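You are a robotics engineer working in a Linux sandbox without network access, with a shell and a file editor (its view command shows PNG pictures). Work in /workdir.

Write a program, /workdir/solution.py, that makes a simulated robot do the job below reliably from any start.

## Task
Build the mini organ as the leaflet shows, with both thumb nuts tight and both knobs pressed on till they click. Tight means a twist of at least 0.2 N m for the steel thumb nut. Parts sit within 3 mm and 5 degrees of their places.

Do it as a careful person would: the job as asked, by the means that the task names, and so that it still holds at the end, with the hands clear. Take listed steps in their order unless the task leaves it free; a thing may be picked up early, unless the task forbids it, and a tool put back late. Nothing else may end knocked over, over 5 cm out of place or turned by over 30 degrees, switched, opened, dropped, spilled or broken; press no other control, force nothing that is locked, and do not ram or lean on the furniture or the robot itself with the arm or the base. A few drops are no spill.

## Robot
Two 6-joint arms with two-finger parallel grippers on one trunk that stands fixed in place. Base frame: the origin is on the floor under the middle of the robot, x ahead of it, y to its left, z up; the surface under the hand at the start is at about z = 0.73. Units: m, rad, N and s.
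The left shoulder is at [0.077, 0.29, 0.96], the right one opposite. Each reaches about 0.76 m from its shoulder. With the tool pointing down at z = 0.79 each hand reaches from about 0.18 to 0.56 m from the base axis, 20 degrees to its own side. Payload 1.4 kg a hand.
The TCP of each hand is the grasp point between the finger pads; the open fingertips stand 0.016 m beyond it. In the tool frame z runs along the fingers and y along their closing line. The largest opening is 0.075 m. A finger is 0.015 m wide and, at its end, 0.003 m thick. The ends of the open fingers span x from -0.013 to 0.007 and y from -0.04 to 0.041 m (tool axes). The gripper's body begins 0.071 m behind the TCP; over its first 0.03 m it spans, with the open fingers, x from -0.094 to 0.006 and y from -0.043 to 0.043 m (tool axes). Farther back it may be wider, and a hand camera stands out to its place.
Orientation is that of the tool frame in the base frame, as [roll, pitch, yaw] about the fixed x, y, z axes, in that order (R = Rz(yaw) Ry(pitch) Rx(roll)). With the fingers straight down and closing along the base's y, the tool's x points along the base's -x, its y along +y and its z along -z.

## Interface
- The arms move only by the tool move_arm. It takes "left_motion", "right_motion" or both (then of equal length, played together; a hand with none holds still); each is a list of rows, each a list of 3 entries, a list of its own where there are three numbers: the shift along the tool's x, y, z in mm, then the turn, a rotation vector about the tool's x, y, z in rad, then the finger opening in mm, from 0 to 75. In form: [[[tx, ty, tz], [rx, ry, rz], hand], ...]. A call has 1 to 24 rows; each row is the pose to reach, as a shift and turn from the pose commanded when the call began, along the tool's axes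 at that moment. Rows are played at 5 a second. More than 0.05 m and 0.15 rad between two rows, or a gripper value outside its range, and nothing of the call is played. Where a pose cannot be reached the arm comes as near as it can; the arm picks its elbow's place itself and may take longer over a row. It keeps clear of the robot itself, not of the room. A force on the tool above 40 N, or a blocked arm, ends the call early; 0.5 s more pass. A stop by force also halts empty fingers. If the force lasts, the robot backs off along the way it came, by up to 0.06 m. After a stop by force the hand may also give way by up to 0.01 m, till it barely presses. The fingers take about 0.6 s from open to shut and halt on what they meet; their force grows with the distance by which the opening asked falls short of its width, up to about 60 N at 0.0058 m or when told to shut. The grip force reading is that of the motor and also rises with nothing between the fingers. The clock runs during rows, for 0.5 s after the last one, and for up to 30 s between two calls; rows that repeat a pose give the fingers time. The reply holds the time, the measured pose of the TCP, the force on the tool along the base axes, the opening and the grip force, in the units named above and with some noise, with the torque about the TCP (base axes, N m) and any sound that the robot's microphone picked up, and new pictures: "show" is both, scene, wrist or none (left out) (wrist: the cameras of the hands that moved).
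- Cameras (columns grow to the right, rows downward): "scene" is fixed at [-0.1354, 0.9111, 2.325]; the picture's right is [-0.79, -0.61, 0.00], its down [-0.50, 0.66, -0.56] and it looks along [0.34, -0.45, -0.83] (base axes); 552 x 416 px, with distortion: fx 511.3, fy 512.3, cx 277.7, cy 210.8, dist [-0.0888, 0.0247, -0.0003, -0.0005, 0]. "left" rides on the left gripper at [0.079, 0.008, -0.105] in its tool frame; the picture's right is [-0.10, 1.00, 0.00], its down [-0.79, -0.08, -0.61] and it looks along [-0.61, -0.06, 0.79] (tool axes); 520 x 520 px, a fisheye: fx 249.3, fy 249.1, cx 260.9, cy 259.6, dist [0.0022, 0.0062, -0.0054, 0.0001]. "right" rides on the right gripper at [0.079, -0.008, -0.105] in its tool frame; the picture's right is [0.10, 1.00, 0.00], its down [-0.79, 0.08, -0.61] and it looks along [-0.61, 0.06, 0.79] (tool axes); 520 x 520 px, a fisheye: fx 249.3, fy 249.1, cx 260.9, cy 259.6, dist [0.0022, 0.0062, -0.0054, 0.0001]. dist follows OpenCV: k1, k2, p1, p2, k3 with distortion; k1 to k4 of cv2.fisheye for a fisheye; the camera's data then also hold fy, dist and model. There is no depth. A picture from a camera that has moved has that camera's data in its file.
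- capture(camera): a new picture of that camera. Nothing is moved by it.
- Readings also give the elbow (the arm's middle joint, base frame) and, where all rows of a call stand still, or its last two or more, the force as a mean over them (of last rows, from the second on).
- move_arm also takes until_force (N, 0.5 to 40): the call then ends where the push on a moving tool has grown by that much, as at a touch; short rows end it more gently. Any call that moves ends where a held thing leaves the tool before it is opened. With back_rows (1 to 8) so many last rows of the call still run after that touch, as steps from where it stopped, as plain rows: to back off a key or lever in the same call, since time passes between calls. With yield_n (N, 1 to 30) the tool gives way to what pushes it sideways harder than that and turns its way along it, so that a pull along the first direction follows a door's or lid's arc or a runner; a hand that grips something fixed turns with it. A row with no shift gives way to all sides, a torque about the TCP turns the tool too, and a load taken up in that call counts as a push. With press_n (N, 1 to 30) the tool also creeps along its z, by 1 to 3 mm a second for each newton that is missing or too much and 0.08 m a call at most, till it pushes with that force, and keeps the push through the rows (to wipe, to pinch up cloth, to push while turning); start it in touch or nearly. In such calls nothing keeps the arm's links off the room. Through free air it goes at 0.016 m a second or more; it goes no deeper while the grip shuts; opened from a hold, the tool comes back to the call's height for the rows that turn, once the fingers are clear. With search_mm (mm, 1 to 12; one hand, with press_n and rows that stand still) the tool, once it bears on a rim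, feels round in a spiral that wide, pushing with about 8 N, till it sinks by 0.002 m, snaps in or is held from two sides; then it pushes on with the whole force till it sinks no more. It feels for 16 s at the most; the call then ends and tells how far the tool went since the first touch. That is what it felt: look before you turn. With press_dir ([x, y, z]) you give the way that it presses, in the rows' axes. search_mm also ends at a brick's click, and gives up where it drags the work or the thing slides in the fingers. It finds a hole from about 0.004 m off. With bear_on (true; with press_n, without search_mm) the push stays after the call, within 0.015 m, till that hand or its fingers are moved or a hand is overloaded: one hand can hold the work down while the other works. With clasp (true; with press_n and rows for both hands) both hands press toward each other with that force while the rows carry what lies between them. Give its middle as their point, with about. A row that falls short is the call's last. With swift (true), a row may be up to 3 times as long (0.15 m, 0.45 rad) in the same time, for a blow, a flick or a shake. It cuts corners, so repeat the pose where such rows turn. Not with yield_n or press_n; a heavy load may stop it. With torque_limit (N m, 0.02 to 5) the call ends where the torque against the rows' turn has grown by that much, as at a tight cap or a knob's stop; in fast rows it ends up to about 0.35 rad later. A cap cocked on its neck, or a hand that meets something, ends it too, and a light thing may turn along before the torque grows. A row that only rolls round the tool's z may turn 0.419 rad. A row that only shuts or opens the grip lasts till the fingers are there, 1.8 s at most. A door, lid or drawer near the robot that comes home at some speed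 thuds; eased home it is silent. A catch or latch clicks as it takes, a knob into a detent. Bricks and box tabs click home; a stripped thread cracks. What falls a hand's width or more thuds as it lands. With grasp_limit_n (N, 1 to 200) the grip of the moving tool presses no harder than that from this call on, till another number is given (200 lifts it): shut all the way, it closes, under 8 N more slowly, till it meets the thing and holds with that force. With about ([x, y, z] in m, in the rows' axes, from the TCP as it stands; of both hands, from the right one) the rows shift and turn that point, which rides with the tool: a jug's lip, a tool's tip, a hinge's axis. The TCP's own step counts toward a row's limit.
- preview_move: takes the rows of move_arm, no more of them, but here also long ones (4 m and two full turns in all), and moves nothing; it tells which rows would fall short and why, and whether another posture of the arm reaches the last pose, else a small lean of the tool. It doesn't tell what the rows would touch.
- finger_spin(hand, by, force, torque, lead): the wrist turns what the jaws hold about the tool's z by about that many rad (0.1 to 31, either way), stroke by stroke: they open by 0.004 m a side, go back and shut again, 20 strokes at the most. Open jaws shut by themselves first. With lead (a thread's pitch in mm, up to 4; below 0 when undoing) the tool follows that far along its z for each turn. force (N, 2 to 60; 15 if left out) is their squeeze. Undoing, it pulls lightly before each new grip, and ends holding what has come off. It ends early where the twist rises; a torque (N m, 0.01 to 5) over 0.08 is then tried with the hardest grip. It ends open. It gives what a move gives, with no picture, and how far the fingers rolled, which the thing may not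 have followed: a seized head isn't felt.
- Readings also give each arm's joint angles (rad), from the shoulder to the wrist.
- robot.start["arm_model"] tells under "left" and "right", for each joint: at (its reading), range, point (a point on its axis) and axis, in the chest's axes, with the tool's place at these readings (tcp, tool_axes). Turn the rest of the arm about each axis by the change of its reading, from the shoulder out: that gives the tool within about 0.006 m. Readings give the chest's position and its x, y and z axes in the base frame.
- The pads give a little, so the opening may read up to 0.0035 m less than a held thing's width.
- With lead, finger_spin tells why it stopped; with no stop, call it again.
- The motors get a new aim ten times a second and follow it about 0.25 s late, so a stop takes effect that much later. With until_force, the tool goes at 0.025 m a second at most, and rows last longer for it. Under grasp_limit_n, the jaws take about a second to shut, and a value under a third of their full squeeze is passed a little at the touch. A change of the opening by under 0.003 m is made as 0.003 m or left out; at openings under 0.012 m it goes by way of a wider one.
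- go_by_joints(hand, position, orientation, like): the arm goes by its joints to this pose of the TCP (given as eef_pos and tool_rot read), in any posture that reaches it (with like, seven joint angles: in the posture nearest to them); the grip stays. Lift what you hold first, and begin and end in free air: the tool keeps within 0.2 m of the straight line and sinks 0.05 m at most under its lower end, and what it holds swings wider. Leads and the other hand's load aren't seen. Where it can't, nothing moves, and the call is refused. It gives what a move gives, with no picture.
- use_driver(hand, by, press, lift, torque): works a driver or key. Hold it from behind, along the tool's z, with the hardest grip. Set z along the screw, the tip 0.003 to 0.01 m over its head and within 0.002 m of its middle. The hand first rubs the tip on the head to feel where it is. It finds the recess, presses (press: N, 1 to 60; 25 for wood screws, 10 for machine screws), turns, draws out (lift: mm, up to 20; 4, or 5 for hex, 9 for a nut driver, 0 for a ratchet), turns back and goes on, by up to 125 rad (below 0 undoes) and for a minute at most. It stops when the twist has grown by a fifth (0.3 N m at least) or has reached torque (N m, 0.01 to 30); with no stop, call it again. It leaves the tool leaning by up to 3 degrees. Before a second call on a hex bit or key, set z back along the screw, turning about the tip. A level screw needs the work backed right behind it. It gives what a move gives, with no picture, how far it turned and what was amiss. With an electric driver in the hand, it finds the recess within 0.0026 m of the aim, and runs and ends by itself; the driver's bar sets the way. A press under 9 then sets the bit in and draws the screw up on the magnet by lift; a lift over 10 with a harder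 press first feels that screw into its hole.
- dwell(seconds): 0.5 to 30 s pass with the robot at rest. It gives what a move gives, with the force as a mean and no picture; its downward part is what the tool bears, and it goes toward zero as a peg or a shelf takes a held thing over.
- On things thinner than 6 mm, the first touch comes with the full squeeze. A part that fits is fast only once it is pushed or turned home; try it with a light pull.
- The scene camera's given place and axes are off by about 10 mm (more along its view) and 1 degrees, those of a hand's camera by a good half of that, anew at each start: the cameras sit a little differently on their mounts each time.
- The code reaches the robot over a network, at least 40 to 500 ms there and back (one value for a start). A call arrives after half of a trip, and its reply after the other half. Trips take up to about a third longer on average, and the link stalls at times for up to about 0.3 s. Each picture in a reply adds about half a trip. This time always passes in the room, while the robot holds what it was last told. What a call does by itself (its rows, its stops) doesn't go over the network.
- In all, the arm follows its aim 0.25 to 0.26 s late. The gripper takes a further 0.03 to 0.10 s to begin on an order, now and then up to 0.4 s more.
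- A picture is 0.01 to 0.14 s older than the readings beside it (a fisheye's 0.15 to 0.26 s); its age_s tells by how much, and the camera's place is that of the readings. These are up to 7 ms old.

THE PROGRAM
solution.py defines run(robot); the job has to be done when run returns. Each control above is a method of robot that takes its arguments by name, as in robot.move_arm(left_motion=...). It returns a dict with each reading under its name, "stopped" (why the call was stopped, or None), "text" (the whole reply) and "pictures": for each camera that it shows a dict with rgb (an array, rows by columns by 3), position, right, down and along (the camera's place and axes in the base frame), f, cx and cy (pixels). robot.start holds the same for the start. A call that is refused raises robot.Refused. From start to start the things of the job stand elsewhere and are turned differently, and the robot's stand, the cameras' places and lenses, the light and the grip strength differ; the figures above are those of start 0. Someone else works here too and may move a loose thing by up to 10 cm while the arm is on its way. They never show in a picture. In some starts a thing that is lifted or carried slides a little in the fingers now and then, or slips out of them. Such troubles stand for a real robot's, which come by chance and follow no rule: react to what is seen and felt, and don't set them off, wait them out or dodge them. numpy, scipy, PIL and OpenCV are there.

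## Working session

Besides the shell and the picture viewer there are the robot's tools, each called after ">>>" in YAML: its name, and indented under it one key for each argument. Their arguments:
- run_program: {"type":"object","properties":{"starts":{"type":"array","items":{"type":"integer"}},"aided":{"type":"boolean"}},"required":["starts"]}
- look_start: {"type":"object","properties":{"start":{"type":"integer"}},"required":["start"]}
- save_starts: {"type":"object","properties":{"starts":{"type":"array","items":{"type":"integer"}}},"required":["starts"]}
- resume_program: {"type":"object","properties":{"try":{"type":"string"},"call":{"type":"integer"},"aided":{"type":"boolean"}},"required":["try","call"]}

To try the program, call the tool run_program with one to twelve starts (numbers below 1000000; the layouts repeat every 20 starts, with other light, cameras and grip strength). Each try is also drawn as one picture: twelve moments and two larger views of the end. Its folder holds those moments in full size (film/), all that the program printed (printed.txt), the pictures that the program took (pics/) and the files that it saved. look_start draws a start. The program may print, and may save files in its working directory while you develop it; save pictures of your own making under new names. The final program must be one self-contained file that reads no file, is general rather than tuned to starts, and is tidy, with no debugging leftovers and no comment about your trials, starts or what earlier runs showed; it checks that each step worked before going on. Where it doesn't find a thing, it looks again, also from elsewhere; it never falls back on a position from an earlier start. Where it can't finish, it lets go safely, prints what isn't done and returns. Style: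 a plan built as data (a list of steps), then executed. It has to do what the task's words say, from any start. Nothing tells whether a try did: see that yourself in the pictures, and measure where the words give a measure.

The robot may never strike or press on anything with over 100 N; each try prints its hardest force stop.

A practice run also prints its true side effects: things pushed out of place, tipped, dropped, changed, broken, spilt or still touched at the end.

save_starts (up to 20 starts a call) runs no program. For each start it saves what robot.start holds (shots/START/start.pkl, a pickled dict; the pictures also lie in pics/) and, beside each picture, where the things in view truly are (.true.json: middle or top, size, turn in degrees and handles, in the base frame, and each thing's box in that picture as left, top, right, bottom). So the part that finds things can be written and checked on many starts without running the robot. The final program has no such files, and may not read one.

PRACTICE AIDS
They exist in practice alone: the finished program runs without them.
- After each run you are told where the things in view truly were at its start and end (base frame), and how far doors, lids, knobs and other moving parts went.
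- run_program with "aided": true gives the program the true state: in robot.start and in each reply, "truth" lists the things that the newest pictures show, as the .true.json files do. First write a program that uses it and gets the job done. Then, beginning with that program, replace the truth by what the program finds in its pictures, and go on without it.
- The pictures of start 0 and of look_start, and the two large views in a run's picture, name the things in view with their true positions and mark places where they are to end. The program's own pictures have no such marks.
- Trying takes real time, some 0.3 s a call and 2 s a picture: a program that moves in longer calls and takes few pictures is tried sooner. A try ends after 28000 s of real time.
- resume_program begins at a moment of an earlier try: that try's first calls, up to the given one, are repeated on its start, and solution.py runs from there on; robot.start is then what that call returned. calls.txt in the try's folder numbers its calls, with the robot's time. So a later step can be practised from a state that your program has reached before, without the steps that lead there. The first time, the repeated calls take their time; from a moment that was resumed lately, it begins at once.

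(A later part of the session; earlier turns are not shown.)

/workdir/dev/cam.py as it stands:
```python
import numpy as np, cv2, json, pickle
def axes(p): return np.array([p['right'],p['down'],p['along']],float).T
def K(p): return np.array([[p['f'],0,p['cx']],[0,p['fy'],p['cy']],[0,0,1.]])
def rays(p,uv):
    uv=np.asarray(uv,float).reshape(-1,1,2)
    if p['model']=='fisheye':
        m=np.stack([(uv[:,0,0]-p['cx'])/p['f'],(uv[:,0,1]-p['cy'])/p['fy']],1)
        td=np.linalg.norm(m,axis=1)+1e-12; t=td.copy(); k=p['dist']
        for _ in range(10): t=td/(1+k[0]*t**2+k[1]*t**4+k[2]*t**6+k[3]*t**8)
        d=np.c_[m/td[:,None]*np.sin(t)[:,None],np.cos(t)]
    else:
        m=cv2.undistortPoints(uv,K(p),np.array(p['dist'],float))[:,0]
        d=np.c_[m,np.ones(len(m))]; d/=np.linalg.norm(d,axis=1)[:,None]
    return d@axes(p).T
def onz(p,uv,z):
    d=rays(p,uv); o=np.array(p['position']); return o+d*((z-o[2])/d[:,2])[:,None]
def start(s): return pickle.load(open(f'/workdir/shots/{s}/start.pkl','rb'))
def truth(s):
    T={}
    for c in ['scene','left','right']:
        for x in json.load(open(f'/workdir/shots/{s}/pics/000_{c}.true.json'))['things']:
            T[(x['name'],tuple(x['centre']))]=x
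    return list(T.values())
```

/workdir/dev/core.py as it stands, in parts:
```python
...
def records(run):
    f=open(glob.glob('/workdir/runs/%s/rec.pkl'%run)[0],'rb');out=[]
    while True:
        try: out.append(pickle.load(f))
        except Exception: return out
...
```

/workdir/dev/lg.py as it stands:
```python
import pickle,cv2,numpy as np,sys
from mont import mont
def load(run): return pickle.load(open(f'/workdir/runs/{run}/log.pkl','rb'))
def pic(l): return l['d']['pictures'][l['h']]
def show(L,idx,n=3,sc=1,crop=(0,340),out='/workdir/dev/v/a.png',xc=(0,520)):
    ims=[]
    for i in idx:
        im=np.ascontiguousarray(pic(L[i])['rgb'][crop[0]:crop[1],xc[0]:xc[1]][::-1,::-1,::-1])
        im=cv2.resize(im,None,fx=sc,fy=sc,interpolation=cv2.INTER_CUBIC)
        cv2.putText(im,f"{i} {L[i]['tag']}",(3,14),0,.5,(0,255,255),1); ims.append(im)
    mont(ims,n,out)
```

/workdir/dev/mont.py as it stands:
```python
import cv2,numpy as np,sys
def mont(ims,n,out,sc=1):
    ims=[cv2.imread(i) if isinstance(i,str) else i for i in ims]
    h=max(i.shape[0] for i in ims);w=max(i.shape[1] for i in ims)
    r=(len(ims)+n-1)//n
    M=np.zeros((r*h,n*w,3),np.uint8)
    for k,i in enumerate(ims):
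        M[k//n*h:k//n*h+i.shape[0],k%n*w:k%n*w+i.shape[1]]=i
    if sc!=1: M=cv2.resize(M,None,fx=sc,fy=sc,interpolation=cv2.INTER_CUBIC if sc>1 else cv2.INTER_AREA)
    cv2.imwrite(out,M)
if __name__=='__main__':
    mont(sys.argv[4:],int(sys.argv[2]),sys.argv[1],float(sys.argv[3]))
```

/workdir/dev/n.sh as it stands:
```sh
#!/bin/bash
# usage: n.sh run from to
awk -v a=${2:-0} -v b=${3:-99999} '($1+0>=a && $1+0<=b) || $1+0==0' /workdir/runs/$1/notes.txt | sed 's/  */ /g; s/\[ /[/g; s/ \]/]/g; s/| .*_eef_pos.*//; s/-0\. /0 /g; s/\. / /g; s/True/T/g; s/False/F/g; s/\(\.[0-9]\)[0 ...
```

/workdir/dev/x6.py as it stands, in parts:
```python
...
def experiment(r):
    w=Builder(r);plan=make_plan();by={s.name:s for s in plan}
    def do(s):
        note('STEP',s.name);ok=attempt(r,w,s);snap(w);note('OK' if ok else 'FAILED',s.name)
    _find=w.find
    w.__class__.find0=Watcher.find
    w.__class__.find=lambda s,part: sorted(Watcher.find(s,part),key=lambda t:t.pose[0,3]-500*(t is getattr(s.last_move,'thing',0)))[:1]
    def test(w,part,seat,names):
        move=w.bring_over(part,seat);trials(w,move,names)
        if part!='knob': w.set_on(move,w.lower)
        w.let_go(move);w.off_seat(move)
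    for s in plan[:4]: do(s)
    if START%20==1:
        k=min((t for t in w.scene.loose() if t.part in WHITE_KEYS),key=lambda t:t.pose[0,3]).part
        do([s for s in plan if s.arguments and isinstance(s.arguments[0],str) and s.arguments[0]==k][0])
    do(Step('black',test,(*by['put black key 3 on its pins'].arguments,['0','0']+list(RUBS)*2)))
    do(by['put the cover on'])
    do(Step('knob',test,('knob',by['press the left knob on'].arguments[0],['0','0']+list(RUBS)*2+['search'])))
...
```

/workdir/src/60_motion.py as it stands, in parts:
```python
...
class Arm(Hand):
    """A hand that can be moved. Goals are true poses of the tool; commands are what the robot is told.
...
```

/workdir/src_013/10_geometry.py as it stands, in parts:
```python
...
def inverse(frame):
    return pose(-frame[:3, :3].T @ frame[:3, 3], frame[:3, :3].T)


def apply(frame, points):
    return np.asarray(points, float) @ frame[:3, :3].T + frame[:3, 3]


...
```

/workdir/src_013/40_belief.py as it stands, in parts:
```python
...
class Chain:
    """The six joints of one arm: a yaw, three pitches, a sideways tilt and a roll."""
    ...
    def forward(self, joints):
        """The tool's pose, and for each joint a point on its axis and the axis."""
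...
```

```bash
cd /workdir/dev; for s in 1 48 49 52 54 11; do echo == $s; W=330 ./n.sh 015_start$s | grep -E "RESULT|SEARCH|still|STUCK|STOP|FAILED|SOUND" | grep -v "None$" | sed 's/RESULT //; s/black key/bk/'; W=330 ./n.sh 015_start$s | grep "RESULT.*None$" | awk '{print $4}' | sort | uniq -c | tr '\n' ' '; done
```

```text
== 1
 56 174 STOP move_arm stopped in row 5 (left hand): the held thing left the tool; the commanded pose is now the measured one t: 174.1 
 56 174 STUCK the C/F key has slipped out of the fingers
119 323 bk S2 [2.5 -0.8] [3 0 24.7] [3.7 0.2 21.2] [-0.1 0.7 12.1]
126 339 bk Z1 [-1 2.4] [-2.3 3.6 22.7] [-0.2 3.4 21.2] [-0.3 0.8 11.9]
131 352 bk S3 [-2.3 1.2] [-1.5 0.3 24.7] [-2.1 1.3 21.1] [-0.4 1.6 12.5]
138 369 bk S1 [1.3 -2.3] [1.6 -2.8 22.5] [2.1 -1.9 21.2] [-0.3 0.7 12.7]
145 384 bk S2 [-2.2 1.4] [-2 1.7 23.] [-1.7 1.9 21.3] [-0.4 1.7 14.2]
152 400 bk Z1 [-2.5 -0.8] [-1.7 -0.4 24.2] [-1.4 -0.1 21.3] [-0.4 0.9 13.3]
158 415 bk S3 [2.6 0.4] [1.7 0.4 23.2] [2.3 0.4 21.2] [7.3 7 21.5]
208 539 knob S1 [1.6 2.] [1.7 2.2 13.] [1.6 2.1 9.1] [1.7 0.4 2.5]
215 555 knob S2 [2.5 -0.8] [1.6 -0.2 11.5] [2.8 -0.7 9.2] [2.8 -0.2 3.9]
221 570 knob Z1 [-1 2.4] [-1.5 1.7 11.2] [-0.9 1.7 9.4] [-0.4 0.6 3.1]
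227 584 knob S3 [-2.3 1.2] [-2.2 1.3 13.1] [-2.3 1.4 9.3] [-0.8 0.6 3.4]
234 600 knob S1 [1.3 -2.3] [-0.1 -1.5 10.8] [0.1 -1.8 9.3] [1.5 -2.9 9.6]
241 616 knob S2 [-2.2 1.4] [-2.2 1 12.4] [-2.4 1.1 9.4] [-0.7 0.7 3.4]
247 631 knob Z1 [-2.5 -0.8] [-2.3 -0.9 13.] [-2.1 -1 9.5] [0.6 0.4 8.8]
253 645 knob S3 [2.6 0.4] [2.8 1.3 10.9] [2.7 1.3 9.4] [2.1 0.1 2.3]
259 672 SEARCH t: 671.6 
259 672 knob search [0.1 -2.6] [-0.8 -3.1 11.2] [-0.1 -3.4 9.5] [1.3 -3.5 9.5]
260 673 still [0.2 0 0.3 0 0 0.]
      3 black       2 knob == 48
 80 231 bk S1 [-2.6 -0.2] [-2.8 0.1 24.] [0 -0.5 18.2] [0.2 0.4 14.2]
 86 244 bk S2 [-0.9 -2.5] [-1.6 -2.7 23.7] [-1.3 -2.9 20.6] [-0.1 -0.7 13.5]
 91 256 bk Z1 [-1.5 -2.1] [-1.3 -2.4 24.7] [-2.1 -2.8 20.7] [-0.2 -0.7 13.1]
 97 270 bk S3 [1.7 -1.9] [2 -1.5 23.8] [1.9 -2 20.6] [6 -6.2 20.6]
103 283 bk S1 [-2.2 -1.4] [-2.3 -2.2 24.3] [-3.3 -1.5 20.5] [-0.3 0 13.3]
109 297 bk S2 [-2.6 -0.5] [-3.2 0.3 22.9] [-2.1 -1.2 20.6] [-0.3 -0.6 14.9]
114 309 bk Z1 [0.4 -2.6] [1 -1.8 26.2] [1.2 -2.2 20.5] [-0.3 -0.7 12.]
120 322 bk S3 [0.6 2.5] [0.9 1.9 24.2] [1 0.5 18.2] [0.8 0.3 13.7]
147 370 STUCK the bk does not go on
171 423 bk S1 [-2.6 -0.2] [-2.7 0 23.5] [-2.8 -1.3 20.4] [-0.2 -0.4 15.7]
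177 437 bk S2 [-0.9 -2.5] [-1.4 -3 24.7] [-1.1 -2.9 20.2] [0.3 -0.5 13.4]
184 452 bk Z1 [-1.5 -2.1] [-0.3 -3.1 24.6] [-0.1 -3.1 20.4] [-0.3 -0.7 13.2]
190 465 bk S3 [1.7 -1.9] [1.6 -2.8 23.4] [1.1 -2.5 20.3] [6.3 -6.2 20.3]
197 480 bk S1 [-2.2 -1.4] [-2.1 -2.5 22.] [-1.5 -2.1 20.4] [0.4 -0.7 14.1]
203 494 bk S2 [-2.6 -0.5] [-3 -0.4 23.2] [-2.2 -0.8 20.2] [-0.5 0 14.3]
210 508 bk Z1 [0.4 -2.6] [-0.2 -2.5 22.7] [1.2 -3.3 20.1] [0.3 -0.8 13.5]
217 524 bk S3 [0.6 2.5] [0.2 3.7 23.2] [1.7 2.9 20.3] [0.6 0.4 14.3]
254 613 PICK FAILED knob
294 712 knob S2 [-0.9 -2.5] [-1.4 -2.9 11.3] [-0.8 -2.7 11.2] [0.5 -1.5 11.4]
301 728 knob Z1 [-1.5 -2.1] [-1.5 -2.9 11.6] [-1.3 -3 11.6] [3.4 -1.9 12.]
306 740 knob S3 [1.7 -1.9] [2 -1.9 13.5] [2 -2.2 11.8] [2.9 -2.3 12.1]
320 766 knob Z1 [0.4 -2.6] [0.2 -2.7 14.1] [1.3 -3 12.5] [4.6 -3.8 12.8]
326 780 knob S3 [0.6 2.5] [0.4 3 13.3] [0.7 2.7 12.6] [0.6 1.5 12.4]
331 803 SEARCH t: 803.3 
331 803 knob search [2.1 1.6] [2.5 0.9 12.7] [2.5 0.8 12.6] [3.7 -1 12.6]
332 804 still [0 0 0 0 0 0.]
      4 black       5 knob == 49
 88 249 bk S2 [-1.8 -1.8] [-2.5 -1.4 25.3] [-1.3 -2.3 20.9] [-0.2 -1.1 13.5]
 93 261 bk Z1 [-1.4 -2.2] [-1.4 -2 25.] [-2.4 -1.4 20.9] [-0.2 -0.6 12.1]
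 98 273 bk S3 [2.6 0.2] [2.7 0.3 25.7] [3.1 0 20.9] [6.7 0.8 21.1]
104 287 bk S1 [0.5 -2.6] [0.7 -2.9 22.8] [0.6 -3 20.9] [2.9 -3.3 21.1]
110 301 bk S2 [2.6 -0.] [2 0.5 22.8] [2.4 0.1 21.] [3.9 0.7 21.]
115 313 bk Z1 [-2.6 -0.2] [-3 -0.1 23.8] [-2.9 -1.2 20.8] [-0.3 0.1 15.4]
122 329 bk S3 [2 1.7] [1.4 1.4 22.9] [2.6 0.7 21.] [4.8 4.2 21.]
161 420 knob S1 [-2 1.6] [-1.2 2.3 14.9] [-1.2 2.6 9.2] [-1.3 0 2.5]
166 433 knob S2 [-1.8 -1.8] [-1.4 -1.5 14.5] [-0.4 -1.8 9.4] [-0.8 -1.3 2.3]
175 452 knob S3 [2.6 0.2] [1.9 0.9 11.6] [3.2 0.8 9.6] [2 -0.6 2.4]
185 472 knob S2 [2.6 -0.] [3 0.1 12.6] [4.7 -0.2 9.6] [1.8 0 2.1]
191 486 knob Z1 [-2.6 -0.2] [-2.7 -0.6 11.9] [-1.5 -1.2 9.3] [-1.3 -0.1 2.1]
198 502 knob S3 [2 1.7] [0.8 3 10.3] [2.2 2.7 9.3] [2 0 3.]
203 526 SEARCH t: 525.9 
203 526 knob search [2.1 -1.6] [1.8 -1.2 12.] [2.1 -1.4 9.4] [4.7 -1.2 9.6]
204 527 still [0.1 0.1 0 0 0 0.]
      3 black       4 knob == 52
 93 248 bk S1 [-2.6 -0.3] [-3.5 -0.5 23.3] [-2.6 0.2 21.1] [0.1 1.5 14.]
100 263 bk S2 [2.6 0.1] [3.3 0 23.] [4.3 1.2 20.9] [1.3 1.8 12.5]
105 275 bk Z1 [-2.5 -0.8] [-1.8 -0.7 24.4] [-1.7 -0.7 21.] [0.1 0.9 12.5]
112 291 bk S3 [2.6 -0.5] [3 -1.4 23.2] [2.6 -1.5 21.] [1 1.2 13.1]
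119 306 bk S1 [-2.1 1.5] [-2.5 1.1 24.3] [-1.5 1.9 20.7] [0.1 2 12.5]
124 318 bk S2 [2.6 0.3] [2.3 0.3 24.9] [3.5 0.8 20.8] [0.2 1.8 12.9]
135 340 bk S3 [2.5 -0.8] [3 -1.8 22.7] [3.5 -1.2 20.7] [1.4 1.2 13.4]
188 466 knob S1 [-2.6 -0.3] [-1.4 -1.1 13.9] [-2.5 0.5 9.8] [-1.7 0.1 2.7]
195 481 knob S2 [2.6 0.1] [3.1 1.3 11.6] [3 0.8 9.8] [2.1 -0.9 3.4]
200 493 knob Z1 [-2.5 -0.8] [-3.1 -0.3 12.8] [-2 -1.4 9.8] [-0.8 0.3 1.6]
206 507 knob S3 [2.6 -0.5] [3.2 -1.1 12.7] [3.4 -1.5 9.9] [2.1 -0.3 3.4]
213 523 knob S1 [-2.1 1.5] [-1.3 1.3 12.3] [-2.5 2.4 9.9] [-0.6 0.5 3.]
220 538 knob S2 [2.6 0.3] [2.8 0.5 10.3] [2.9 0.3 9.9] [2.1 0.1 2.1]
225 550 knob Z1 [0.1 2.6] [-0.5 3.1 13.5] [-0.1 2.8 10.] [-0.5 0.6 1.8]
230 562 knob S3 [2.5 -0.8] [2.8 -1.2 13.2] [2.7 -1.9 10.1] [2.4 -1.6 10.1]
234 585 SEARCH t: 585.0 
234 585 knob search [2.1 -1.5] [2.1 -2.3 14.3] [2.2 -2.5 10.1] [3.9 -3.1 10.]
235 586 still [0 0 0 0 0 0.]
      3 black       2 knob == 54
 65 204 bk S1 [2.3 1.3] [2.5 1.2 26.9] [2.9 1.3 21.7] [5.5 4.9 22.1]
 76 228 bk Z1 [2.2 1.3] [2.4 2.1 23.6] [2.6 2.3 21.9] [0.1 0.5 11.6]
 82 243 bk S3 [-2.5 0.7] [-2.9 0.7 24.2] [-1.7 1.8 21.8] [-1 10.8 18.7]
 91 264 bk S2 [1.8 1.9] [1.5 2.8 23.6] [1.3 2.9 21.8] [4.1 8.8 22.]
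 98 281 bk Z1 [2.3 -1.1] [2.7 -1.8 23.4] [2.5 -1.1 21.6] [0.2 -0.8 11.5]
104 296 bk S3 [2.4 -1.] [3.2 -1.4 23.3] [2.9 -1.7 21.7] [5.6 5.4 21.9]
161 447 knob S1 [2.3 1.3] [1.9 1.2 11.4] [3.5 0.8 7.9] [5.3 2.6 8.]
166 460 knob S2 [-2.3 -1.2] [-1.5 -1.4 14.6] [-0.5 -2.1 8.2] [-1.6 -0.8 2.6]
173 477 knob Z1 [2.2 1.3] [3.1 2.1 10.4] [4.6 0.9 8.3] [1.4 0.7 1.6]
182 499 knob S1 [-1.3 -2.3] [-1 -2.2 16.2] [-0.8 -2.4 8.] [1.7 -1.9 8.3]
188 514 knob S2 [1.8 1.9] [2.1 1.6 10.5] [3 2.1 7.9] [4.1 2.9 8.1]
194 529 knob Z1 [2.3 -1.1] [1.7 -1 11.3] [2.8 -1.3 8.] [1.9 0.2 5.1]
199 542 knob S3 [2.4 -1.] [2.8 -1.5 14.6] [4.1 -1.7 8.2] [8.8 4.4 3.8]
      4 black       4 knob == 11
 96 279 bk S2 [2.6 0.5] [2.8 0.9 23.4] [4.1 2.1 21.4] [6.1 7.2 21.5]
101 293 bk Z1 [1.6 2.1] [1.6 1.4 25.4] [3.1 3.6 21.5] [7.4 8.6 21.6]
107 308 bk S3 [2.4 -1.1] [2 -0.4 24.6] [3.5 0.8 22.] [7.2 7.3 22.]
112 321 bk S1 [2.3 1.1] [1.8 1.4 23.8] [4.3 2.4 22.] [5.9 7.5 21.9]
119 338 bk S2 [1.8 1.9] [0.8 1.7 22.1] [2.8 4.7 21.4] [4.9 9.7 21.7]
125 353 bk Z1 [2.5 -0.8] [2.4 -1.6 24.6] [4.6 1.3 22.1] [8.9 7.1 22.1]
167 455 knob S1 [-2.1 -1.6] [-2.3 -1.4 12.9] [-2 -1.5 9.] [-0.5 -0.9 3.3]
173 470 knob S2 [2.6 0.5] [1.7 0.5 10.5] [2.4 0.7 9.4] [1.7 -0.4 2.3]
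180 486 knob Z1 [1.6 2.1] [1.2 2.5 10.8] [3 1.6 9.2] [1.4 -0.3 4.5]
185 499 knob S3 [2.4 -1.1] [2.9 -0.8 15.1] [3.8 -1.1 9.2] [1.5 -1 2.]
192 516 knob S1 [2.3 1.1] [2.5 2.7 12.] [3.9 1.8 9.2] [4.1 4.1 9.3]
197 529 knob S2 [1.8 1.9] [2.3 2.6 14.] [2.4 2.3 9.1] [0.1 -0.2 1.7]
202 542 knob Z1 [2.5 -0.8] [3 -0.5 14.5] [3.5 -0.7 9.3] [0.5 -0.3 1.1]
207 555 knob S3 [-1.9 -1.8] [-2.1 -2.2 12.6] [-1.9 -2.4 9.] [-1.3 -0.4 1.1]
213 581 SEARCH t: 581.4 
213 581 knob search [-1.8 1.9] [-1 1.3 12.9] [-0.3 1.5 9.3] [2 1.4 9.1]
214 583 still [0.1 0.1 -0.1 0 0 0.]
      4 black       2 knob 
```

```bash
cd /workdir/dev; W=130 ./n.sh 015_start48 50 76;  W=130 ./n.sh 015_start48 120 147; W=130 ./n.sh 015_start48 246 296; python v.py -s 1.3 -n 3 015.48:251,253,258,266,270,282 >/dev/null
```

```text
 0 0 STEP find the parts
 50 162 pick black key T moved [0 -0.2 0.1 -0.3 0 0.1] miss [0.2 -0.5 0.1]
 52 165 shut [-1.7 0 -0.6 0.1 -0.3 0.1] gap 9.7 of 10.3 55.6
 54 174 carry TT [-1.5 0 -0.2 0 0.4 -0.1]
 57 180 PLAN ('black key', [238.0, 109.0], 'left', 'cost 1.0', [0.0, 0.0, 18.0], 'pitch 5', F)
 60 191 pick black key T moved [0 0.2 0.1 0.3 0 -0.] miss [0.4 -0.8 0.7]
 61 193 pick black key T moved [0 0.3 0 0.6 -0.1 0.] miss [0.6 0.3 -0.3]
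 63 196 shut [-0.5 0.3 0.2 0.1 -0.2 0.] gap 9.7 of 10.3 56.3
 65 203 carry TT [0.6 0 -0.2 0 -0.2 -0.1] at [0.1 -1.2 47.5 -0.2 -0.2 -0.5]
 66 205 carry TT [0.6 0 -0.2 0 -0.2 -0.2] at [-0.7 1.1 24.6 0 0.4 0.]
 67 206 carry TT [0.6 0 -0.2 -0.1 -0.2 -0.3] at [0.4 1.5 23.2 0.1 0 0.2]
 68 208 carry TT [0.6 0 -0.2 -0.1 -0.2 -0.3] at [-0.7 1.2 22.1 0.2 0.2 0.1]
 69 210 carry TT [0.6 0 -0.2 -0.1 -0.2 -0.4] at [0.1 -0.4 16.7 0.1 0 0.1]
 69 210 RESULT black key 0 [0 0.] [-0.7 1.2 22.] [0.1 -0.3 16.7] None
 71 213 carry TT [0.5 0 -0.2 -0.1 -0.2 -0.4] at [0.4 -1.1 26.2 0 -0.2 -0.2]
 72 214 carry TT [0.5 0 -0.2 -0.2 -0.1 -0.4] at [-0.2 -2 25.2 -0.2 0 -0.2]
 73 216 carry TT [0.5 0 -0.1 -0.2 -0.1 -0.5] at [-0.2 -0.8 24.2 -0.3 0 -0.2]
 74 217 carry TT [0.5 0 -0.1 -0.2 -0.1 -0.5] at [0 -0.2 14.6 -0.1 0.1 0.1]
 74 217 RESULT black key 0 [0 -0.] [-0.2 -1 24.2] [0 -0.2 14.5] None
 76 221 carry TT [0.5 0 -0.1 -0.2 -0.1 -0.5] at [-1.8 1.1 24.7 0 0 0.2]
 0 0 STEP find the parts
120 322 carry TT [0.4 0.1 0.1 -0.4 0 -0.8] at [0.8 0.3 13.7 -0.9 0.1 0.1]
120 322 RESULT black key S3 [0.6 2.5] [0.9 1.9 24.2] [1 0.5 18.2] [0.8 0.3 13.7]
122 326 carry TT [0.4 0.1 0.1 -0.4 0 -0.8] at [-0.3 -0.6 25.6 -0.1 0 -0.2]
123 327 carry TT [0.4 0.1 0.1 -0.4 0 -0.8] at [-0.3 -0.4 11.8 -0.1 0 -0.2]
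124 329 carry TT [0.4 0.1 0.1 -0.4 0 -0.8] at [-0.1 -0.3 3.7 -0.2 0 -0.1]
124 329 NOT ON black key [-0.1 -0.4 3.7 -0.1 -0.2 3.6]
126 333 carry TT [0.4 0.1 0.1 -0.4 0 -0.8] at [0.7 -0.1 23.3 0 0.1 0.1]
127 334 carry TT [0.4 0.1 0.1 -0.4 0 -0.8] at [-0.1 0.5 13.2 -0.1 0 0.1]
128 336 carry TT [0.4 0.1 0.2 -0.4 0.1 -0.9] at [-0.2 0.3 3.5 0.1 0.3 0.1]
128 336 NOT ON black key [-0.2 0.3 3.3 -0.2 0.2 3.7]
130 340 carry TT [0.3 0.1 0.2 -0.4 0.1 -0.9] at [1.3 -0.5 26 -0.1 -0.1 -0.1]
131 342 carry TT [0.3 0.1 0.2 -0.4 0.1 -0.9] at [-0.1 0.5 12.8 0.1 0.2 -0.1]
132 343 carry TT [0.3 0.1 0 -0.4 0 -0.9] at [0.1 0.2 3.4 0 0.2 -0.1]
132 343 NOT ON black key [0.1 0.2 3.3 0.1 0.3 3.6]
134 347 carry TT [0.3 0.1 0.1 -0.4 0 -0.9] at [-0.8 0.8 24.5 0.1 0.3 -0.1]
135 349 carry TT [0.3 0.1 0.1 -0.4 0 -0.9] at [-0.3 0.4 14.5 -0.1 -0.6 0.]
136 350 carry TT [0.3 0.1 -0.1 -0.4 0 -0.9] at [-0.3 0.2 3.6 0 -0.4 0.]
136 350 NOT ON black key [-0.3 0.2 3.8 -0.3 0.2 3.2]
138 354 carry TT [0.3 0.1 0 -0.4 0 -0.9] at [0 -0.3 25.7 -0.2 -0.3 0.]
139 355 carry TT [0.3 0.1 0.1 -0.4 0 -0.9] at [0.3 1 23.8 0.1 0 0.1]
140 357 carry TT [0.3 0.1 0.1 -0.4 0 -0.9] at [0 0.3 13.6 -0.4 0 0.1]
141 359 carry TT [0.3 0.1 0.2 -0.5 0 -0.9] at [0.4 0.2 3.4 -0.5 0 0.]
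141 359 NOT ON black key [0.4 0.2 3.5 0.4 0.1 3.4]
143 363 carry TT [0.3 0.1 0.2 -0.5 0 -0.9] at [1.2 1.1 25.6 -0.1 0.1 0.]
144 364 carry TT [0.3 0.1 0.2 -0.5 0 -0.9] at [0.3 -0.5 24 -0.1 0.1 -0.]
145 366 carry TT [0.3 0.1 0.2 -0.5 0 -0.9] at [-0.4 -0.8 13.2 0.2 0.2 0.]
146 368 carry TT [0.3 0.1 0.3 -0.5 0 -0.9] at [-0.3 -0.7 3.7 0.3 0 0.1]
146 368 NOT ON black key [-0.3 -0.7 3.7 -0.3 -0.8 3.7]
147 370 STUCK the black key does not go on
 0 0 STEP find the parts
247 594 carry TT [0 -0.9 2.2 0 0 0.]
250 600 PLAN ('knob', [361.0, -104.0], 'left', 'cost 0.4', [0.0, 0.0, 4.0], 'pitch 0', F)
253 611 pick knob T moved [0.1 0.1 0.1 0 0 0.1] miss [0.1 1.5 -2.9]
254 613 things + ['knob'] - ['knob']
254 613 pick knob F moved [0.1 0.2 0.1 0 0 0.1] miss [0.5 0.2 1.5]
254 613 PICK FAILED knob
255 616 verify knob [297.1 -70.4]
257 625 PLAN ('knob on its side', [273.0, 525.0], 'left', 'cost 6.6', [-0.0, 1.0, 6.0], 'pitch -15', [360.0, -104.0])
259 637 pick knob on its side T moved [-0.1 0 0 0 0 0.] miss [0.9 0.1 0.4]
260 639 pick knob on its side T moved [-0.3 0.1 -0.1 -0.1 0 -0.] miss [1.9 -1.3 0.2]
262 642 shut [-0.8 -0.7 -1.9 0.1 -0.2 0.1] gap 20.5 of 21.5 55.8
266 654 carry FT [0 -1.3 1.7 -0.2 0 -0.]
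270 662 PLAN ('knob', [358.0, -103.0], 'left', 'cost 0.3', [0.0, 0.0, 4.0], 'pitch 0', F)
272 669 pick knob T moved [0 0.7 0.3 0 0 1.1] miss [0.2 0.2 -1.1]
273 671 pick knob T moved [0 0.7 0.3 0 0 1.4] miss [-0.1 -0.8 -0.1]
275 674 shut [-0.3 -1.4 -1.3 0.3 -0.3 0.2] gap 20.5 of 21.5 56.1
276 679 carry TT [0.8 0.1 2.2 0.1 -0.1 0.] at [1.7 0.3 42.8 -0.3 -0.1 0.5]
277 681 carry TT [0.8 0.1 2.8 0.2 -0.2 0.] at [0.6 0.3 14 0.2 0.1 -0.2]
278 683 carry TT [0.7 0.2 3.1 0.3 -0.3 0.1] at [-0.6 -0.9 4 0.1 0.1 -0.3]
278 683 RESULT knob 0 [0 0.] [0.4 0.6 14.] [-0.1 -1.1 4.] None
280 686 carry TT [0.7 0.2 3.2 0.4 -0.4 0.1] at [-1.1 -0.5 11.9 0.2 0 -0.3]
281 687 carry TT [0.6 0.2 3.3 0.5 -0.5 0.2] at [-1.3 -0.4 11.5 0.2 -0.2 0.]
282 689 carry TT [0.5 0.3 3.5 0.6 -0.6 0.3] at [-0.2 -1.4 13.4 -0.2 -0.1 0.1]
283 691 carry TT [0.5 0.3 3.6 0.7 -0.7 0.4] at [1 -0.9 10.6 -0.6 -0.3 0.3]
283 691 RESULT knob 0 [0 -0.] [0.5 -1.3 13.4] [1.3 -0.3 10.6] None
285 694 carry TT [0.4 0.3 3.7 0.8 -0.8 0.4] at [-1.2 1.8 14.3 -0.1 -0.1 0.1]
286 696 carry TT [0.4 0.4 3.8 0.9 -0.9 0.5] at [-3.7 1.6 12 -0.2 0.2 0.1]
287 697 carry TT [0.3 0.4 3.9 0.9 -1 0.6] at [-2.7 0.2 12.7 -0.1 0 0.1]
288 699 carry TT [0.3 0.4 4.1 1 -1.1 0.7] at [-1.9 0.8 4.5 0 -0.2 0.2]
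288 699 RESULT knob S1 [-2.6 -0.2] [-2.5 -1.2 12.7] [-2 -0.3 4.5] None
290 702 carry TT [0.2 0.4 4.1 1.1 -1.2 0.8] at [-0.7 -1.8 15.2 0.1 -0.2 0.4]
291 704 carry TT [0.2 0.4 4.2 1.1 -1.2 0.9] at [-2.6 -1.8 11.3 0.4 0.2 0.1]
292 706 carry TT [0.1 0.5 4.2 1.1 -1.3 1.] at [-2.1 -1.9 11.2 -0.1 -0.2 -0.1]
294 712 carry TT [0.1 0.5 4.3 1.2 -1.4 1.1] at [-0.3 -1.5 11.4 -0.6 0.1 0.1]
294 712 RESULT knob S2 [-0.9 -2.5] [-1.4 -2.9 11.3] [-0.8 -2.7 11.2] [0.5 -1.5 11.4]
296 716 carry TT [0 0.5 4.4 1.2 -1.4 1.3] at [-2.5 0.6 12.1 0.2 0 0.3]
```

View /workdir/dev/v/a.png

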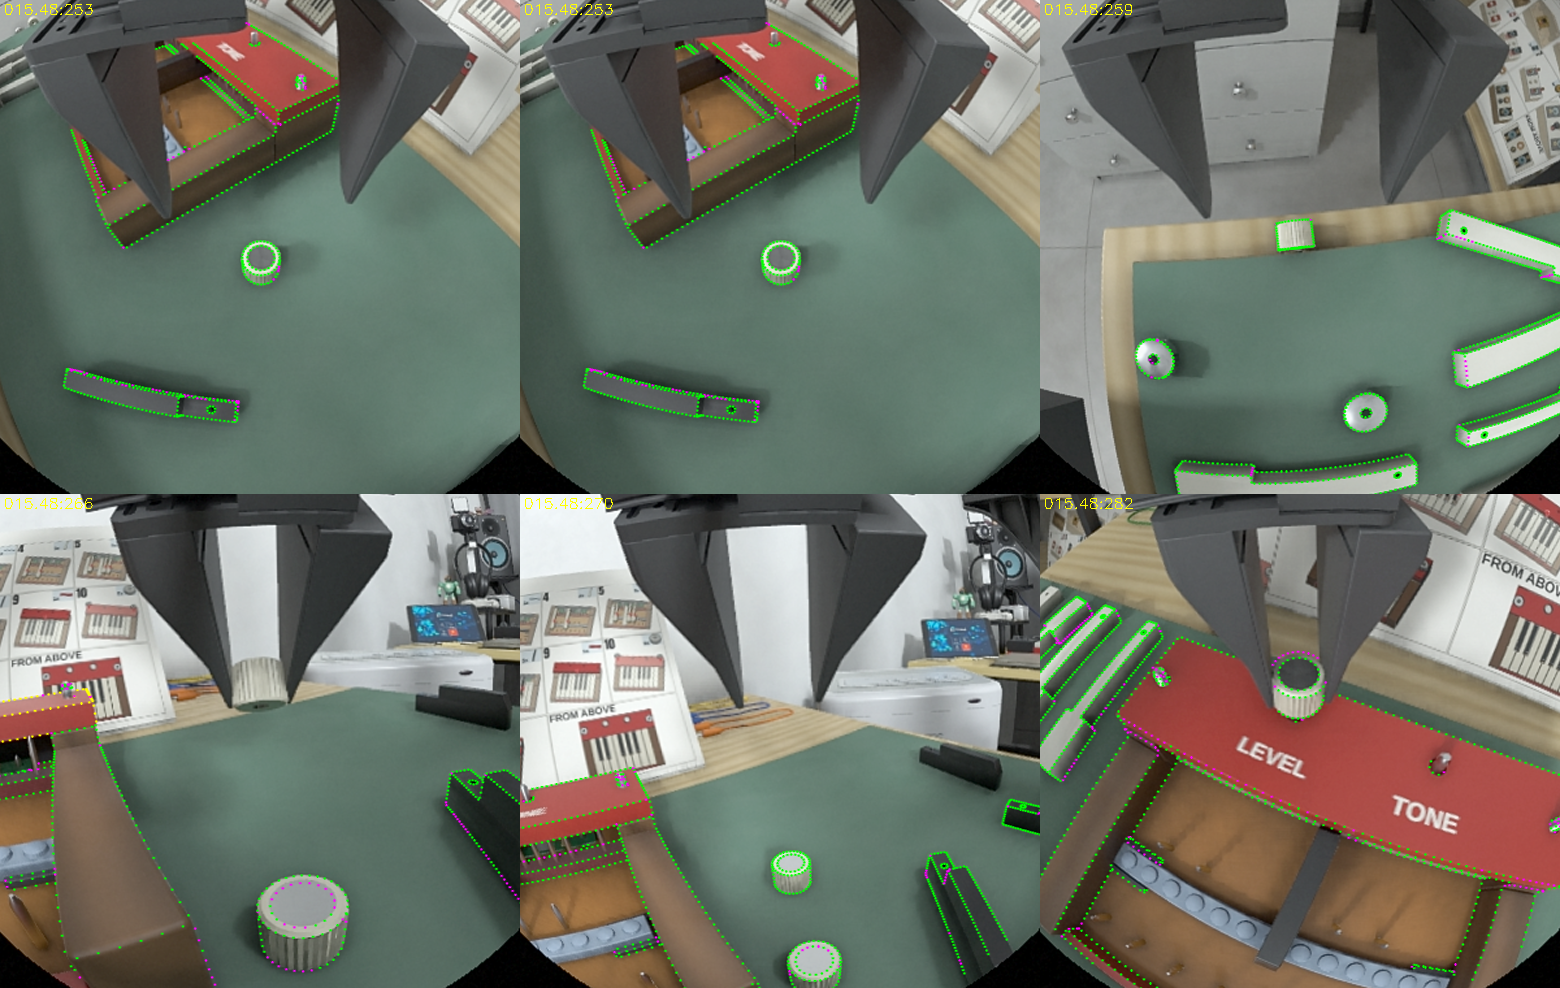

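```bash
cd /workdir/dev; for r in ../runs/01[23]_*; do W=200 ./n.sh $(basename $r) | grep "NOT ON" | sed "s/^/$(basename $r | sed 's/_start/./') /; s/NOT ON //"; done | awk '{printf "%s; ", $0} END{print ""}' | sed 's/  */ /g' | cut -c1-6000; echo; for r in ../runs/013_*; do W=200 ./n.sh $(basename $r) | grep -E "pushed|SEATED knob" | cut -d' ' -f3- | tr '\n' ';'; echo; done
```

```text
012.3 147 436 high C key [[1 0.9 11.6]; 012.3 153 447 high C key [[1.6 0.6 11.4]; 012.3 157 455 high C key [[1.1 0.1 10.6]; 012.3 161 463 high C key [[1 0.8 11.3]; 012.3 165 471 high C key [[1.3 1.2 11.7]; 012.3 169 479 high C key [[1.3 -0.2 11.4]; 012.6 85 260 cover [[0.2 -0.9 20.4]; 012.7 74 213 C/F key [[0.1 -0.7 9.6]; 012.7 78 220 C/F key [[0.3 -1.2 9.3]; 012.7 82 228 C/F key [[1 -0.5 9.2]; 012.7 87 238 C/F key [[-0.1 -1.3 9.4]; 012.7 91 246 C/F key [[0.9 -0.6 9.7]; 012.7 95 254 C/F key [[0.3 -1.4 9.4]; 012.7 108 284 C/F key [[0.6 0.6 22.6]; 012.7 111 290 C/F key [[0.5 0.6 22.6]; 013.42 254 687 black key [0.1 -0.6 19.3 0.1 -0.4 19.2]; 013.42 257 692 black key [0.7 -0.6 19.1 0.7 -0.4 18.7]; 013.42 273 726 black key [-0.2 -1.2 20.1 -0.2 -1.4 20.1]; 013.42 279 737 black key [0.3 -3.5 21.1 0.4 -4.5 19.8]; 013.42 285 746 black key [2 -4.3 21.7 2 -5.3 21.1]; 013.42 292 758 black key [-1.2 -6 17.6 -1.2 -7.3 18.1]; 013.42 298 768 black key [0.1 -4.3 23.1 0.1 -5.3 23.6]; 013.42 304 778 black key [-0.6 -6.5 18.8 -0.6 -7.7 19.6]; 013.42 318 812 black key [0.5 -0.8 18.8 0.5 -0.7 18.1]; 013.42 321 817 black key [0.2 -0.5 19 0.2 -0.4 18.9]; 013.42 336 850 black key [2 1.2 8.6 2 0.9 7.8]; 013.42 339 856 black key [-0.1 -0.6 19.1 -0.1 -0.7 19.]; 013.42 487 1262 nut [1.7 0.3 9.1]; 013.43 384 1143 nut [1.9 -0.3 8.8]; 013.43 389 1152 nut [-0.3 -0.2 8.7]; 013.43 471 1404 knob [0.1 2.1 8.7]; 013.46 409 1085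 knob [1.4 1 9.4]; 013.46 413 1091 knob [1.3 1.1 9.4]; 013.46 442 1158 knob [1.2 1.2 8.4]; 013.48 195 459 E/B key [0.4 -0.8 15.5 0.4 -0.6 15.7]; 013.48 199 466 E/B key [0.3 -0.8 15.6 0.3 -0.7 15.4]; 013.48 292 703 black key [1.5 -1.1 15.3 1.6 -1 14.]; 013.48 297 712 black key [1.1 0.7 15.2 1.1 0.8 14.1]; 013.49 180 470 black key [2.8 3.3 21 2.9 3.2 19.4]; 013.49 184 477 black key [3.2 3.1 21.3 3.2 3.3 20.1]; 013.49 187 482 black key [3 2 21.4 3 2.2 20.9]; 013.49 193 492 black key [1.7 4.6 21.8 1.7 4.1 20.2]; 013.49 197 499 black key [4.2 2.5 22.3 4.2 3.1 20.7]; 013.49 201 505 black key [2.6 0.8 22.3 2.6 1.4 21.2]; 013.50 190 536 black key [1.9 -0.1 21.5 1.9 0.2 20.7]; 013.50 254 692 black key [-0.4 0.5 19.7 -0.4 -0.2 19.8]; 013.50 257 698 black key [1.1 -0.4 20.3 1.1 -0.5 20.3]; 013.50 260 703 black key [1.9 -0.1 20.5 1.9 -0.5 20.4]; 013.50 263 709 black key [-0.3 -0.2 20.5 -0.3 -0.5 20.3]; 013.50 269 719 black key [1.5 2.7 21 1.5 3.3 20.7]; 013.50 272 725 black key [-0.9 0.2 21.5 -0.9 -0.6 21.5]; 013.50 284 755 black key [0 -0.7 20.2 0 -0.3 19.7]; 013.50 288 763 black key [0.4 0.3 20.3 0.4 -0.3 20.2]; 013.50 292 769 black key [1.5 0.2 19.8 1.5 -0.3 20.1]; 013.50 295 775 black key [-2.5 -0.2 20.4 -2.5 -0.4 19.8]; 013.50 301 786 black key [2.6 1.5 20.7 2.6 2.4 19.6]; 013.50 304 792 black key [0.1 0.5 20.8 0.1 -0.5 21.4]; 013.50 316 821 black key [0.6 0 19.3 0.6 -0.2 19.3]; 013.50 319 826 black key [1.1 1.3 19.9 1.1 0.3 19.6]; 013.50 322 832 black key [1.3 0.6 20.3 1.3 -0.2 20.4]; 013.50 325 837 black key [-1.3 0.2 21.4 -1.3 -0.2 21.3]; 013.50 329 845 black key [0.2 1 21.6 0.2 0.5 21.5]; 013.50 333 852 black key [0.5 -1.3 20.9 0.5 -0.9 20.8]; 013.50 462 1218 nut [-0.4 -0.4 8.9]; 013.50 467 1226 nut [0.4 0.3 9.4]; 013.50 474 1238 nut [0.6 0.4 9.9]; 013.50 479 1246 nut [0.3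 0.8 10.5]; 013.50 483 1253 nut [0.2 0.8 10.6]; 013.50 488 1262 nut [-0.3 -0.3 11.1]; 013.50 506 1307 nut [1.2 0.6 8.9]; 013.54 101 297 D/G/A key [0.2 -1.7 21.2 0.2 -1.5 21.1]; 013.54 168 474 black key [1.1 1.1 22.4 1.1 1.2 21.8]; 013.54 171 480 black key [1.3 1.2 22.3 1.3 1.3 21.8]; 013.54 174 485 black key [0.7 1.9 22.6 0.7 1.9 22.6]; 013.54 224 609 black key [-2.9 -0.5 6.2 -2.8 -0.3 7.1]; 013.54 227 614 black key [0.5 0.6 25.1 0.5 0.1 25.2]; 013.54 230 620 black key [1.6 1.1 25.5 1.6 0.5 26.]; 013.54 235 630 black key [-0.8 0.1 25.8 -0.8 -0.1 25.2]; 013.54 241 641 black key [-1.4 0.2 25.7 -1.4 -0.1 26.]; 013.54 247 652 black key [-2.2 0 25.7 -2.2 0 26.3]; 013.54 471 1302 knob [1.6 0.4 10.1]; 013.54 475 1310 knob [0.2 1 9.9]; 013.56 147 442 high C key [1.7 -2.1 22.9 1.7 -2.5 22.1]; 013.56 166 496 black key [-0.4 2.1 20.2 -0.3 1.4 19.7]; 013.56 208 610 black key [0.7 1.4 4.2 0.7 1.2 3.7]; 013.56 213 620 black key [1.3 0.6 14.2 1.3 1 13.7]; 013.56 217 628 black key [1.1 -0.7 19.5 1.1 -0.8 19.4]; 013.56 221 636 black key [-1.4 1.1 19.3 -1.4 1.4 19.3]; 013.56 276 786 nut [1.2 -0.5 8.8]; 013.56 353 1017 nut [1.4 0.4 8.3]; 013.57 195 568 black key [0.8 1 21.7 0.8 0.8 20.9]; 013.57 212 608 black key [-1 1.1 16.6 -1 0.5 17.6]; 013.57 215 614 black key [1 1.2 22.3 1 0.4 22.3]; 013.57 218 620 black key [1.5 0.9 22.9 1.5 0.9 23.1]; 013.57 222 628 black key [-2.8 0.6 20 -2.8 0.1 19.5]; 013.57 225 634 black key [0.1 1.4 24.3 0.1 0.6 24.5]; 013.57 229 642 black key [1 -0.4 23.9 1 -0.2 22.9]; 013.57 359 1021 nut [1.1 -0.1 8.8]; 013.57 436 1260 knob [1.5 0.3 10.1]; 013.58 94 296 strip [2.2 0.3 12.7 1.1 0.3 13.9]; 013.58 100 306 strip [2.5 -1.3 16.6 3.3 -1.4 14.1]; 013.58 106 316 strip [6.2 -2.7 13.8 5.2 -2.7 14.8]; 013.58 112 327 strip [4.8 -3.5 -11.9 6.4 -6.4 19.4]; 013.58 118 337 strip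 [3.1 -2.8 -9.6 6 -5.4 19.8]; 013.58 124 347 strip [1.2 -0.9 -9.2 4.1 -3.4 19.5]; 013.58 139 384 strip [1 -0.5 7.5 1.3 -0.5 6.8]; 013.58 142 389 strip [0.6 -0.4 6.4 -0.6 -0.4 6.9]; 013.58 148 399 strip [-1.6 -1 9.2 -1.3 -1 7.]; 013.58 154 409 strip [4.1 -2.9 6.4 4.2 -3 11.2]; 013.58 160 419 strip [2.1 -1.8 13.2 1.7 -1.9 8.3]; 013.58 166 429 strip [3.1 -1.7 15.9 2 -1.7 11.7]; 013.58 180 463 strip [-0.5 -1 7 0.1 -1 8.1]; 013.58 186 473 strip [0.7 -2.9 8.9 0.9 -2.9 8.2]; 013.58 192 483 strip [1.5 -3 8.2 0.6 -3 9.2]; 013.58 198 493 strip [1.3 -3.3 10.9 2.4 -3.3 9.]; 013.58 204 503 strip [3.1 -3.3 13.7 3.7 -3.3 10.4]; 013.58 210 513 strip [4.3 -2.6 12.6 4.5 -2.7 11.4]; 013.58 385 956 black key [2.6 1.6 20.6 2.6 1.8 20.1]; 013.58 389 963 black key [1.3 1.1 20.5 1.3 0.9 19.9]; 013.58 392 968 black key [2.8 2.1 20.4 2.8 2.3 19.9]; 013.58 396 975 black key [-0.1 2.3 21.1 -0.1 2 20.3]; 013.58 399 980 black key [1.4 3.3 21 1.4 3.3 20.6]; 013.58 419 1023 black key [-1.6 0.2 4 -1.6

pushed [-0.6, -0.6, 19.3] snap;SEATED knob T [-1.9 0.4 -1.3 -0.8 -1.7 -3.5];pushed [-0.4, 0.9, 18.7] snap;SEATED knob T [-0.2 0.4 0.4 -0.2 -0.1 0.];
pushed [0.6, -1.9, 15.7] snap;SEATED knob T [0.3 -0.3 -1.3 0.1 0 0.];pushed [-2.2, -1.3, 15.7] snap;SEATED knob T [0 0.4 0.9 -0.2 0 0.];
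pushed [1.4, 0.8, 17.6] snap;SEATED knob T [0 -0.7 -0.2 0.3 0 -0.];pushed [-0.5, -0.7, 17.7] snap;SEATED knob T [-0.1 0.1 0.5 0 0 0.];

pushed [0.3, 0.2, 17.9] snap;SEATED knob T [0 -0.7 -0.4 0.3 0 -0.];pushed [-0.9, -2.7, 16.7] snap;SEATED knob T [-0.4 0.2 -1.6 -0.1 -0.1 0.];
pushed [-1.7, -1.4, 17.6] snap;SEATED knob T [-0.8 -0.1 -1.3 0.1 -0.3 0.];pushed [-3.2, -0.7, 17.5] snap;SEATED knob T [0.1 -0.7 0.5 0.2 0.1 0.];

pushed [0.5, 0.5, 17.0] snap;SEATED knob T [0 0.1 -0.4 0 0 -0.];
pushed [-1.0, 0.1, 18.0] snap;SEATED knob T [-0.1 0.6 1.7 -0.2 0 0.];pushed [0.2, 1.4, 16.7] snap;SEATED knob T [-0.7 0.1 -2.5 -0.1 -0.2 -0.];
pushed [0.2, -0.6, 18.5] snap;SEATED knob T [-0.1 -0.5 0.1 0.2 0 -0.];pushed [-1.0, -0.2, 18.4] snap;SEATED knob T [0 0.4 -1.4 -0.1 0 0.];

pushed [-1.2, 0.8, 17.1] snap;SEATED knob T [0.1 -0.5 -0.7 0.1 0 -0.];
```

```bash
cd /workdir/dev; cat > t22.py <<'EOF'
from core import *
for name,n,off in (('11',101,34.7),('54',104,34.7),('1',158,34.7),('48',97,34.7),('49',122,34.7),('52',119,34.7),('54',161,0),('11',192,0),('1',234,0)):
    R=records('015_start'+name);st=R[0][4];lk=[r for r in R if r[0]=='look' and r[1]==n][0];c=[r for r in R if r[0]=='call' and r[1]==n][0][4];h=lk[2]
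    ch=Chain(st,h);j=np.array(c[h+'_joint angles'])[Chain.USED];tool,P,A=ch.forward(j)
    th=[p for k,p,par in lk[4]['things'] if par=='hand'][0];loc=apply(inverse(lk[4]['tool'])@th,(off,0,0))
    for q in (loc,(0,0,11)):
        J=np.cross(A,apply(tool,q)-P).T;C=J@np.diag(1/Arm.STIFFNESS)@J.T
        print(name,h,np.array(q),'C.z',C[:,2],'ratio',C[:2,2]/C[2,2],'diag',C.diagonal(),'dead',abs(J)@Arm.FRICTION)
EOF
python t22.py
```

```text
11 right [-26.95  -0.39  43.86] C.z [3.   2.9  5.02] ratio [0.6  0.58] diag [7.97 9.35 5.02] dead [3.01 3.44 4.2 ]
11 right [ 0  0 11] C.z [1.91 2.4  4.21] ratio [0.45 0.57] diag [6.93 7.78 4.21] dead [2.83 3.18 3.88]
54 right [-33.59  -0.29  35.31] C.z [2.36 1.76 3.47] ratio [0.68 0.51] diag [8.56 7.87 3.47] dead [3.23 3.04 3.52]
54 right [ 0  0 11] C.z [1.2  1.37 2.93] ratio [0.41 0.47] diag [7.45 6.63 2.93] dead [3.03 2.86 3.23]
1 right [-30.41   1.17  39.16] C.z [2.28 2.18 4.12] ratio [0.55 0.53] diag [8.33 8.73 4.12] dead [3.14 3.29 3.85]
1 right [ 0  0 11] C.z [1.23 1.75 3.6 ] ratio [0.34 0.49] diag [7.19 7.29 3.6 ] dead [2.94 3.05 3.59]
48 left [-33.45  -0.38  36.95] C.z [ 1.92 -1.33  2.93] ratio [ 0.66 -0.45] diag [9.07 7.4  2.93] dead [3.32 2.85 3.23]
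48 left [ 0  0 11] C.z [ 0.76 -0.96  2.55] ratio [ 0.3  -0.38] diag [7.62 6.1  2.55] dead [3.05 2.66 3.03]
49 left [-34.33  -0.65  33.72] C.z [ 2.23 -1.4   2.8 ] ratio [ 0.8 -0.5] diag [8.59 7.46 2.8 ] dead [3.25 2.95 3.16]
49 left [ 0  0 11] C.z [ 1.05 -1.02  2.31] ratio [ 0.46 -0.44] diag [7.52 6.35 2.31] dead [3.05 2.79 2.88]
52 right [-34.08   1.22  35.  ] C.z [1.73 1.63 3.1 ] ratio [0.56 0.53] diag [8.29 8.12 3.1 ] dead [3.22 3.19 3.31]
52 right [ 0  0 11] C.z [0.67 1.2  2.74] ratio [0.24 0.44] diag [7.12 6.86 2.74] dead [3.   2.99 3.14]
54 left [-0.07 -0.03 18.81] C.z [ 2.24 -0.87  3.81] ratio [ 0.59 -0.23] diag [7.31 7.61 3.81] dead [2.98 3.07 3.67]
54 left [ 0  0 11] C.z [ 2.16 -0.84  3.81] ratio [ 0.57 -0.22] diag [6.91 7.24 3.81] dead [2.9  3.   3.67]
11 left [-0.46 -0.01 19.97] C.z [1.06 0.27 2.63] ratio [0.4 0.1] diag [7.9  6.33 2.63] dead [3.02 2.55 3.04]
11 left [ 0  0 11] C.z [1.02 0.26 2.63] ratio [0.39 0.1 ] diag [7.39 5.96 2.63] dead [2.92 2.49 3.04]
1 left [-0.34  0.27 19.18] C.z [ 0.81 -0.84  2.86] ratio [ 0.28 -0.29] diag [8.08 6.42 2.86] dead [3.03 2.59 3.22]
1 left [ 0  0 11] C.z [ 0.76 -0.8   2.86] ratio [ 0.26 -0.28] diag [7.61 6.08 2.86] dead [2.94 2.53 3.21]
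```

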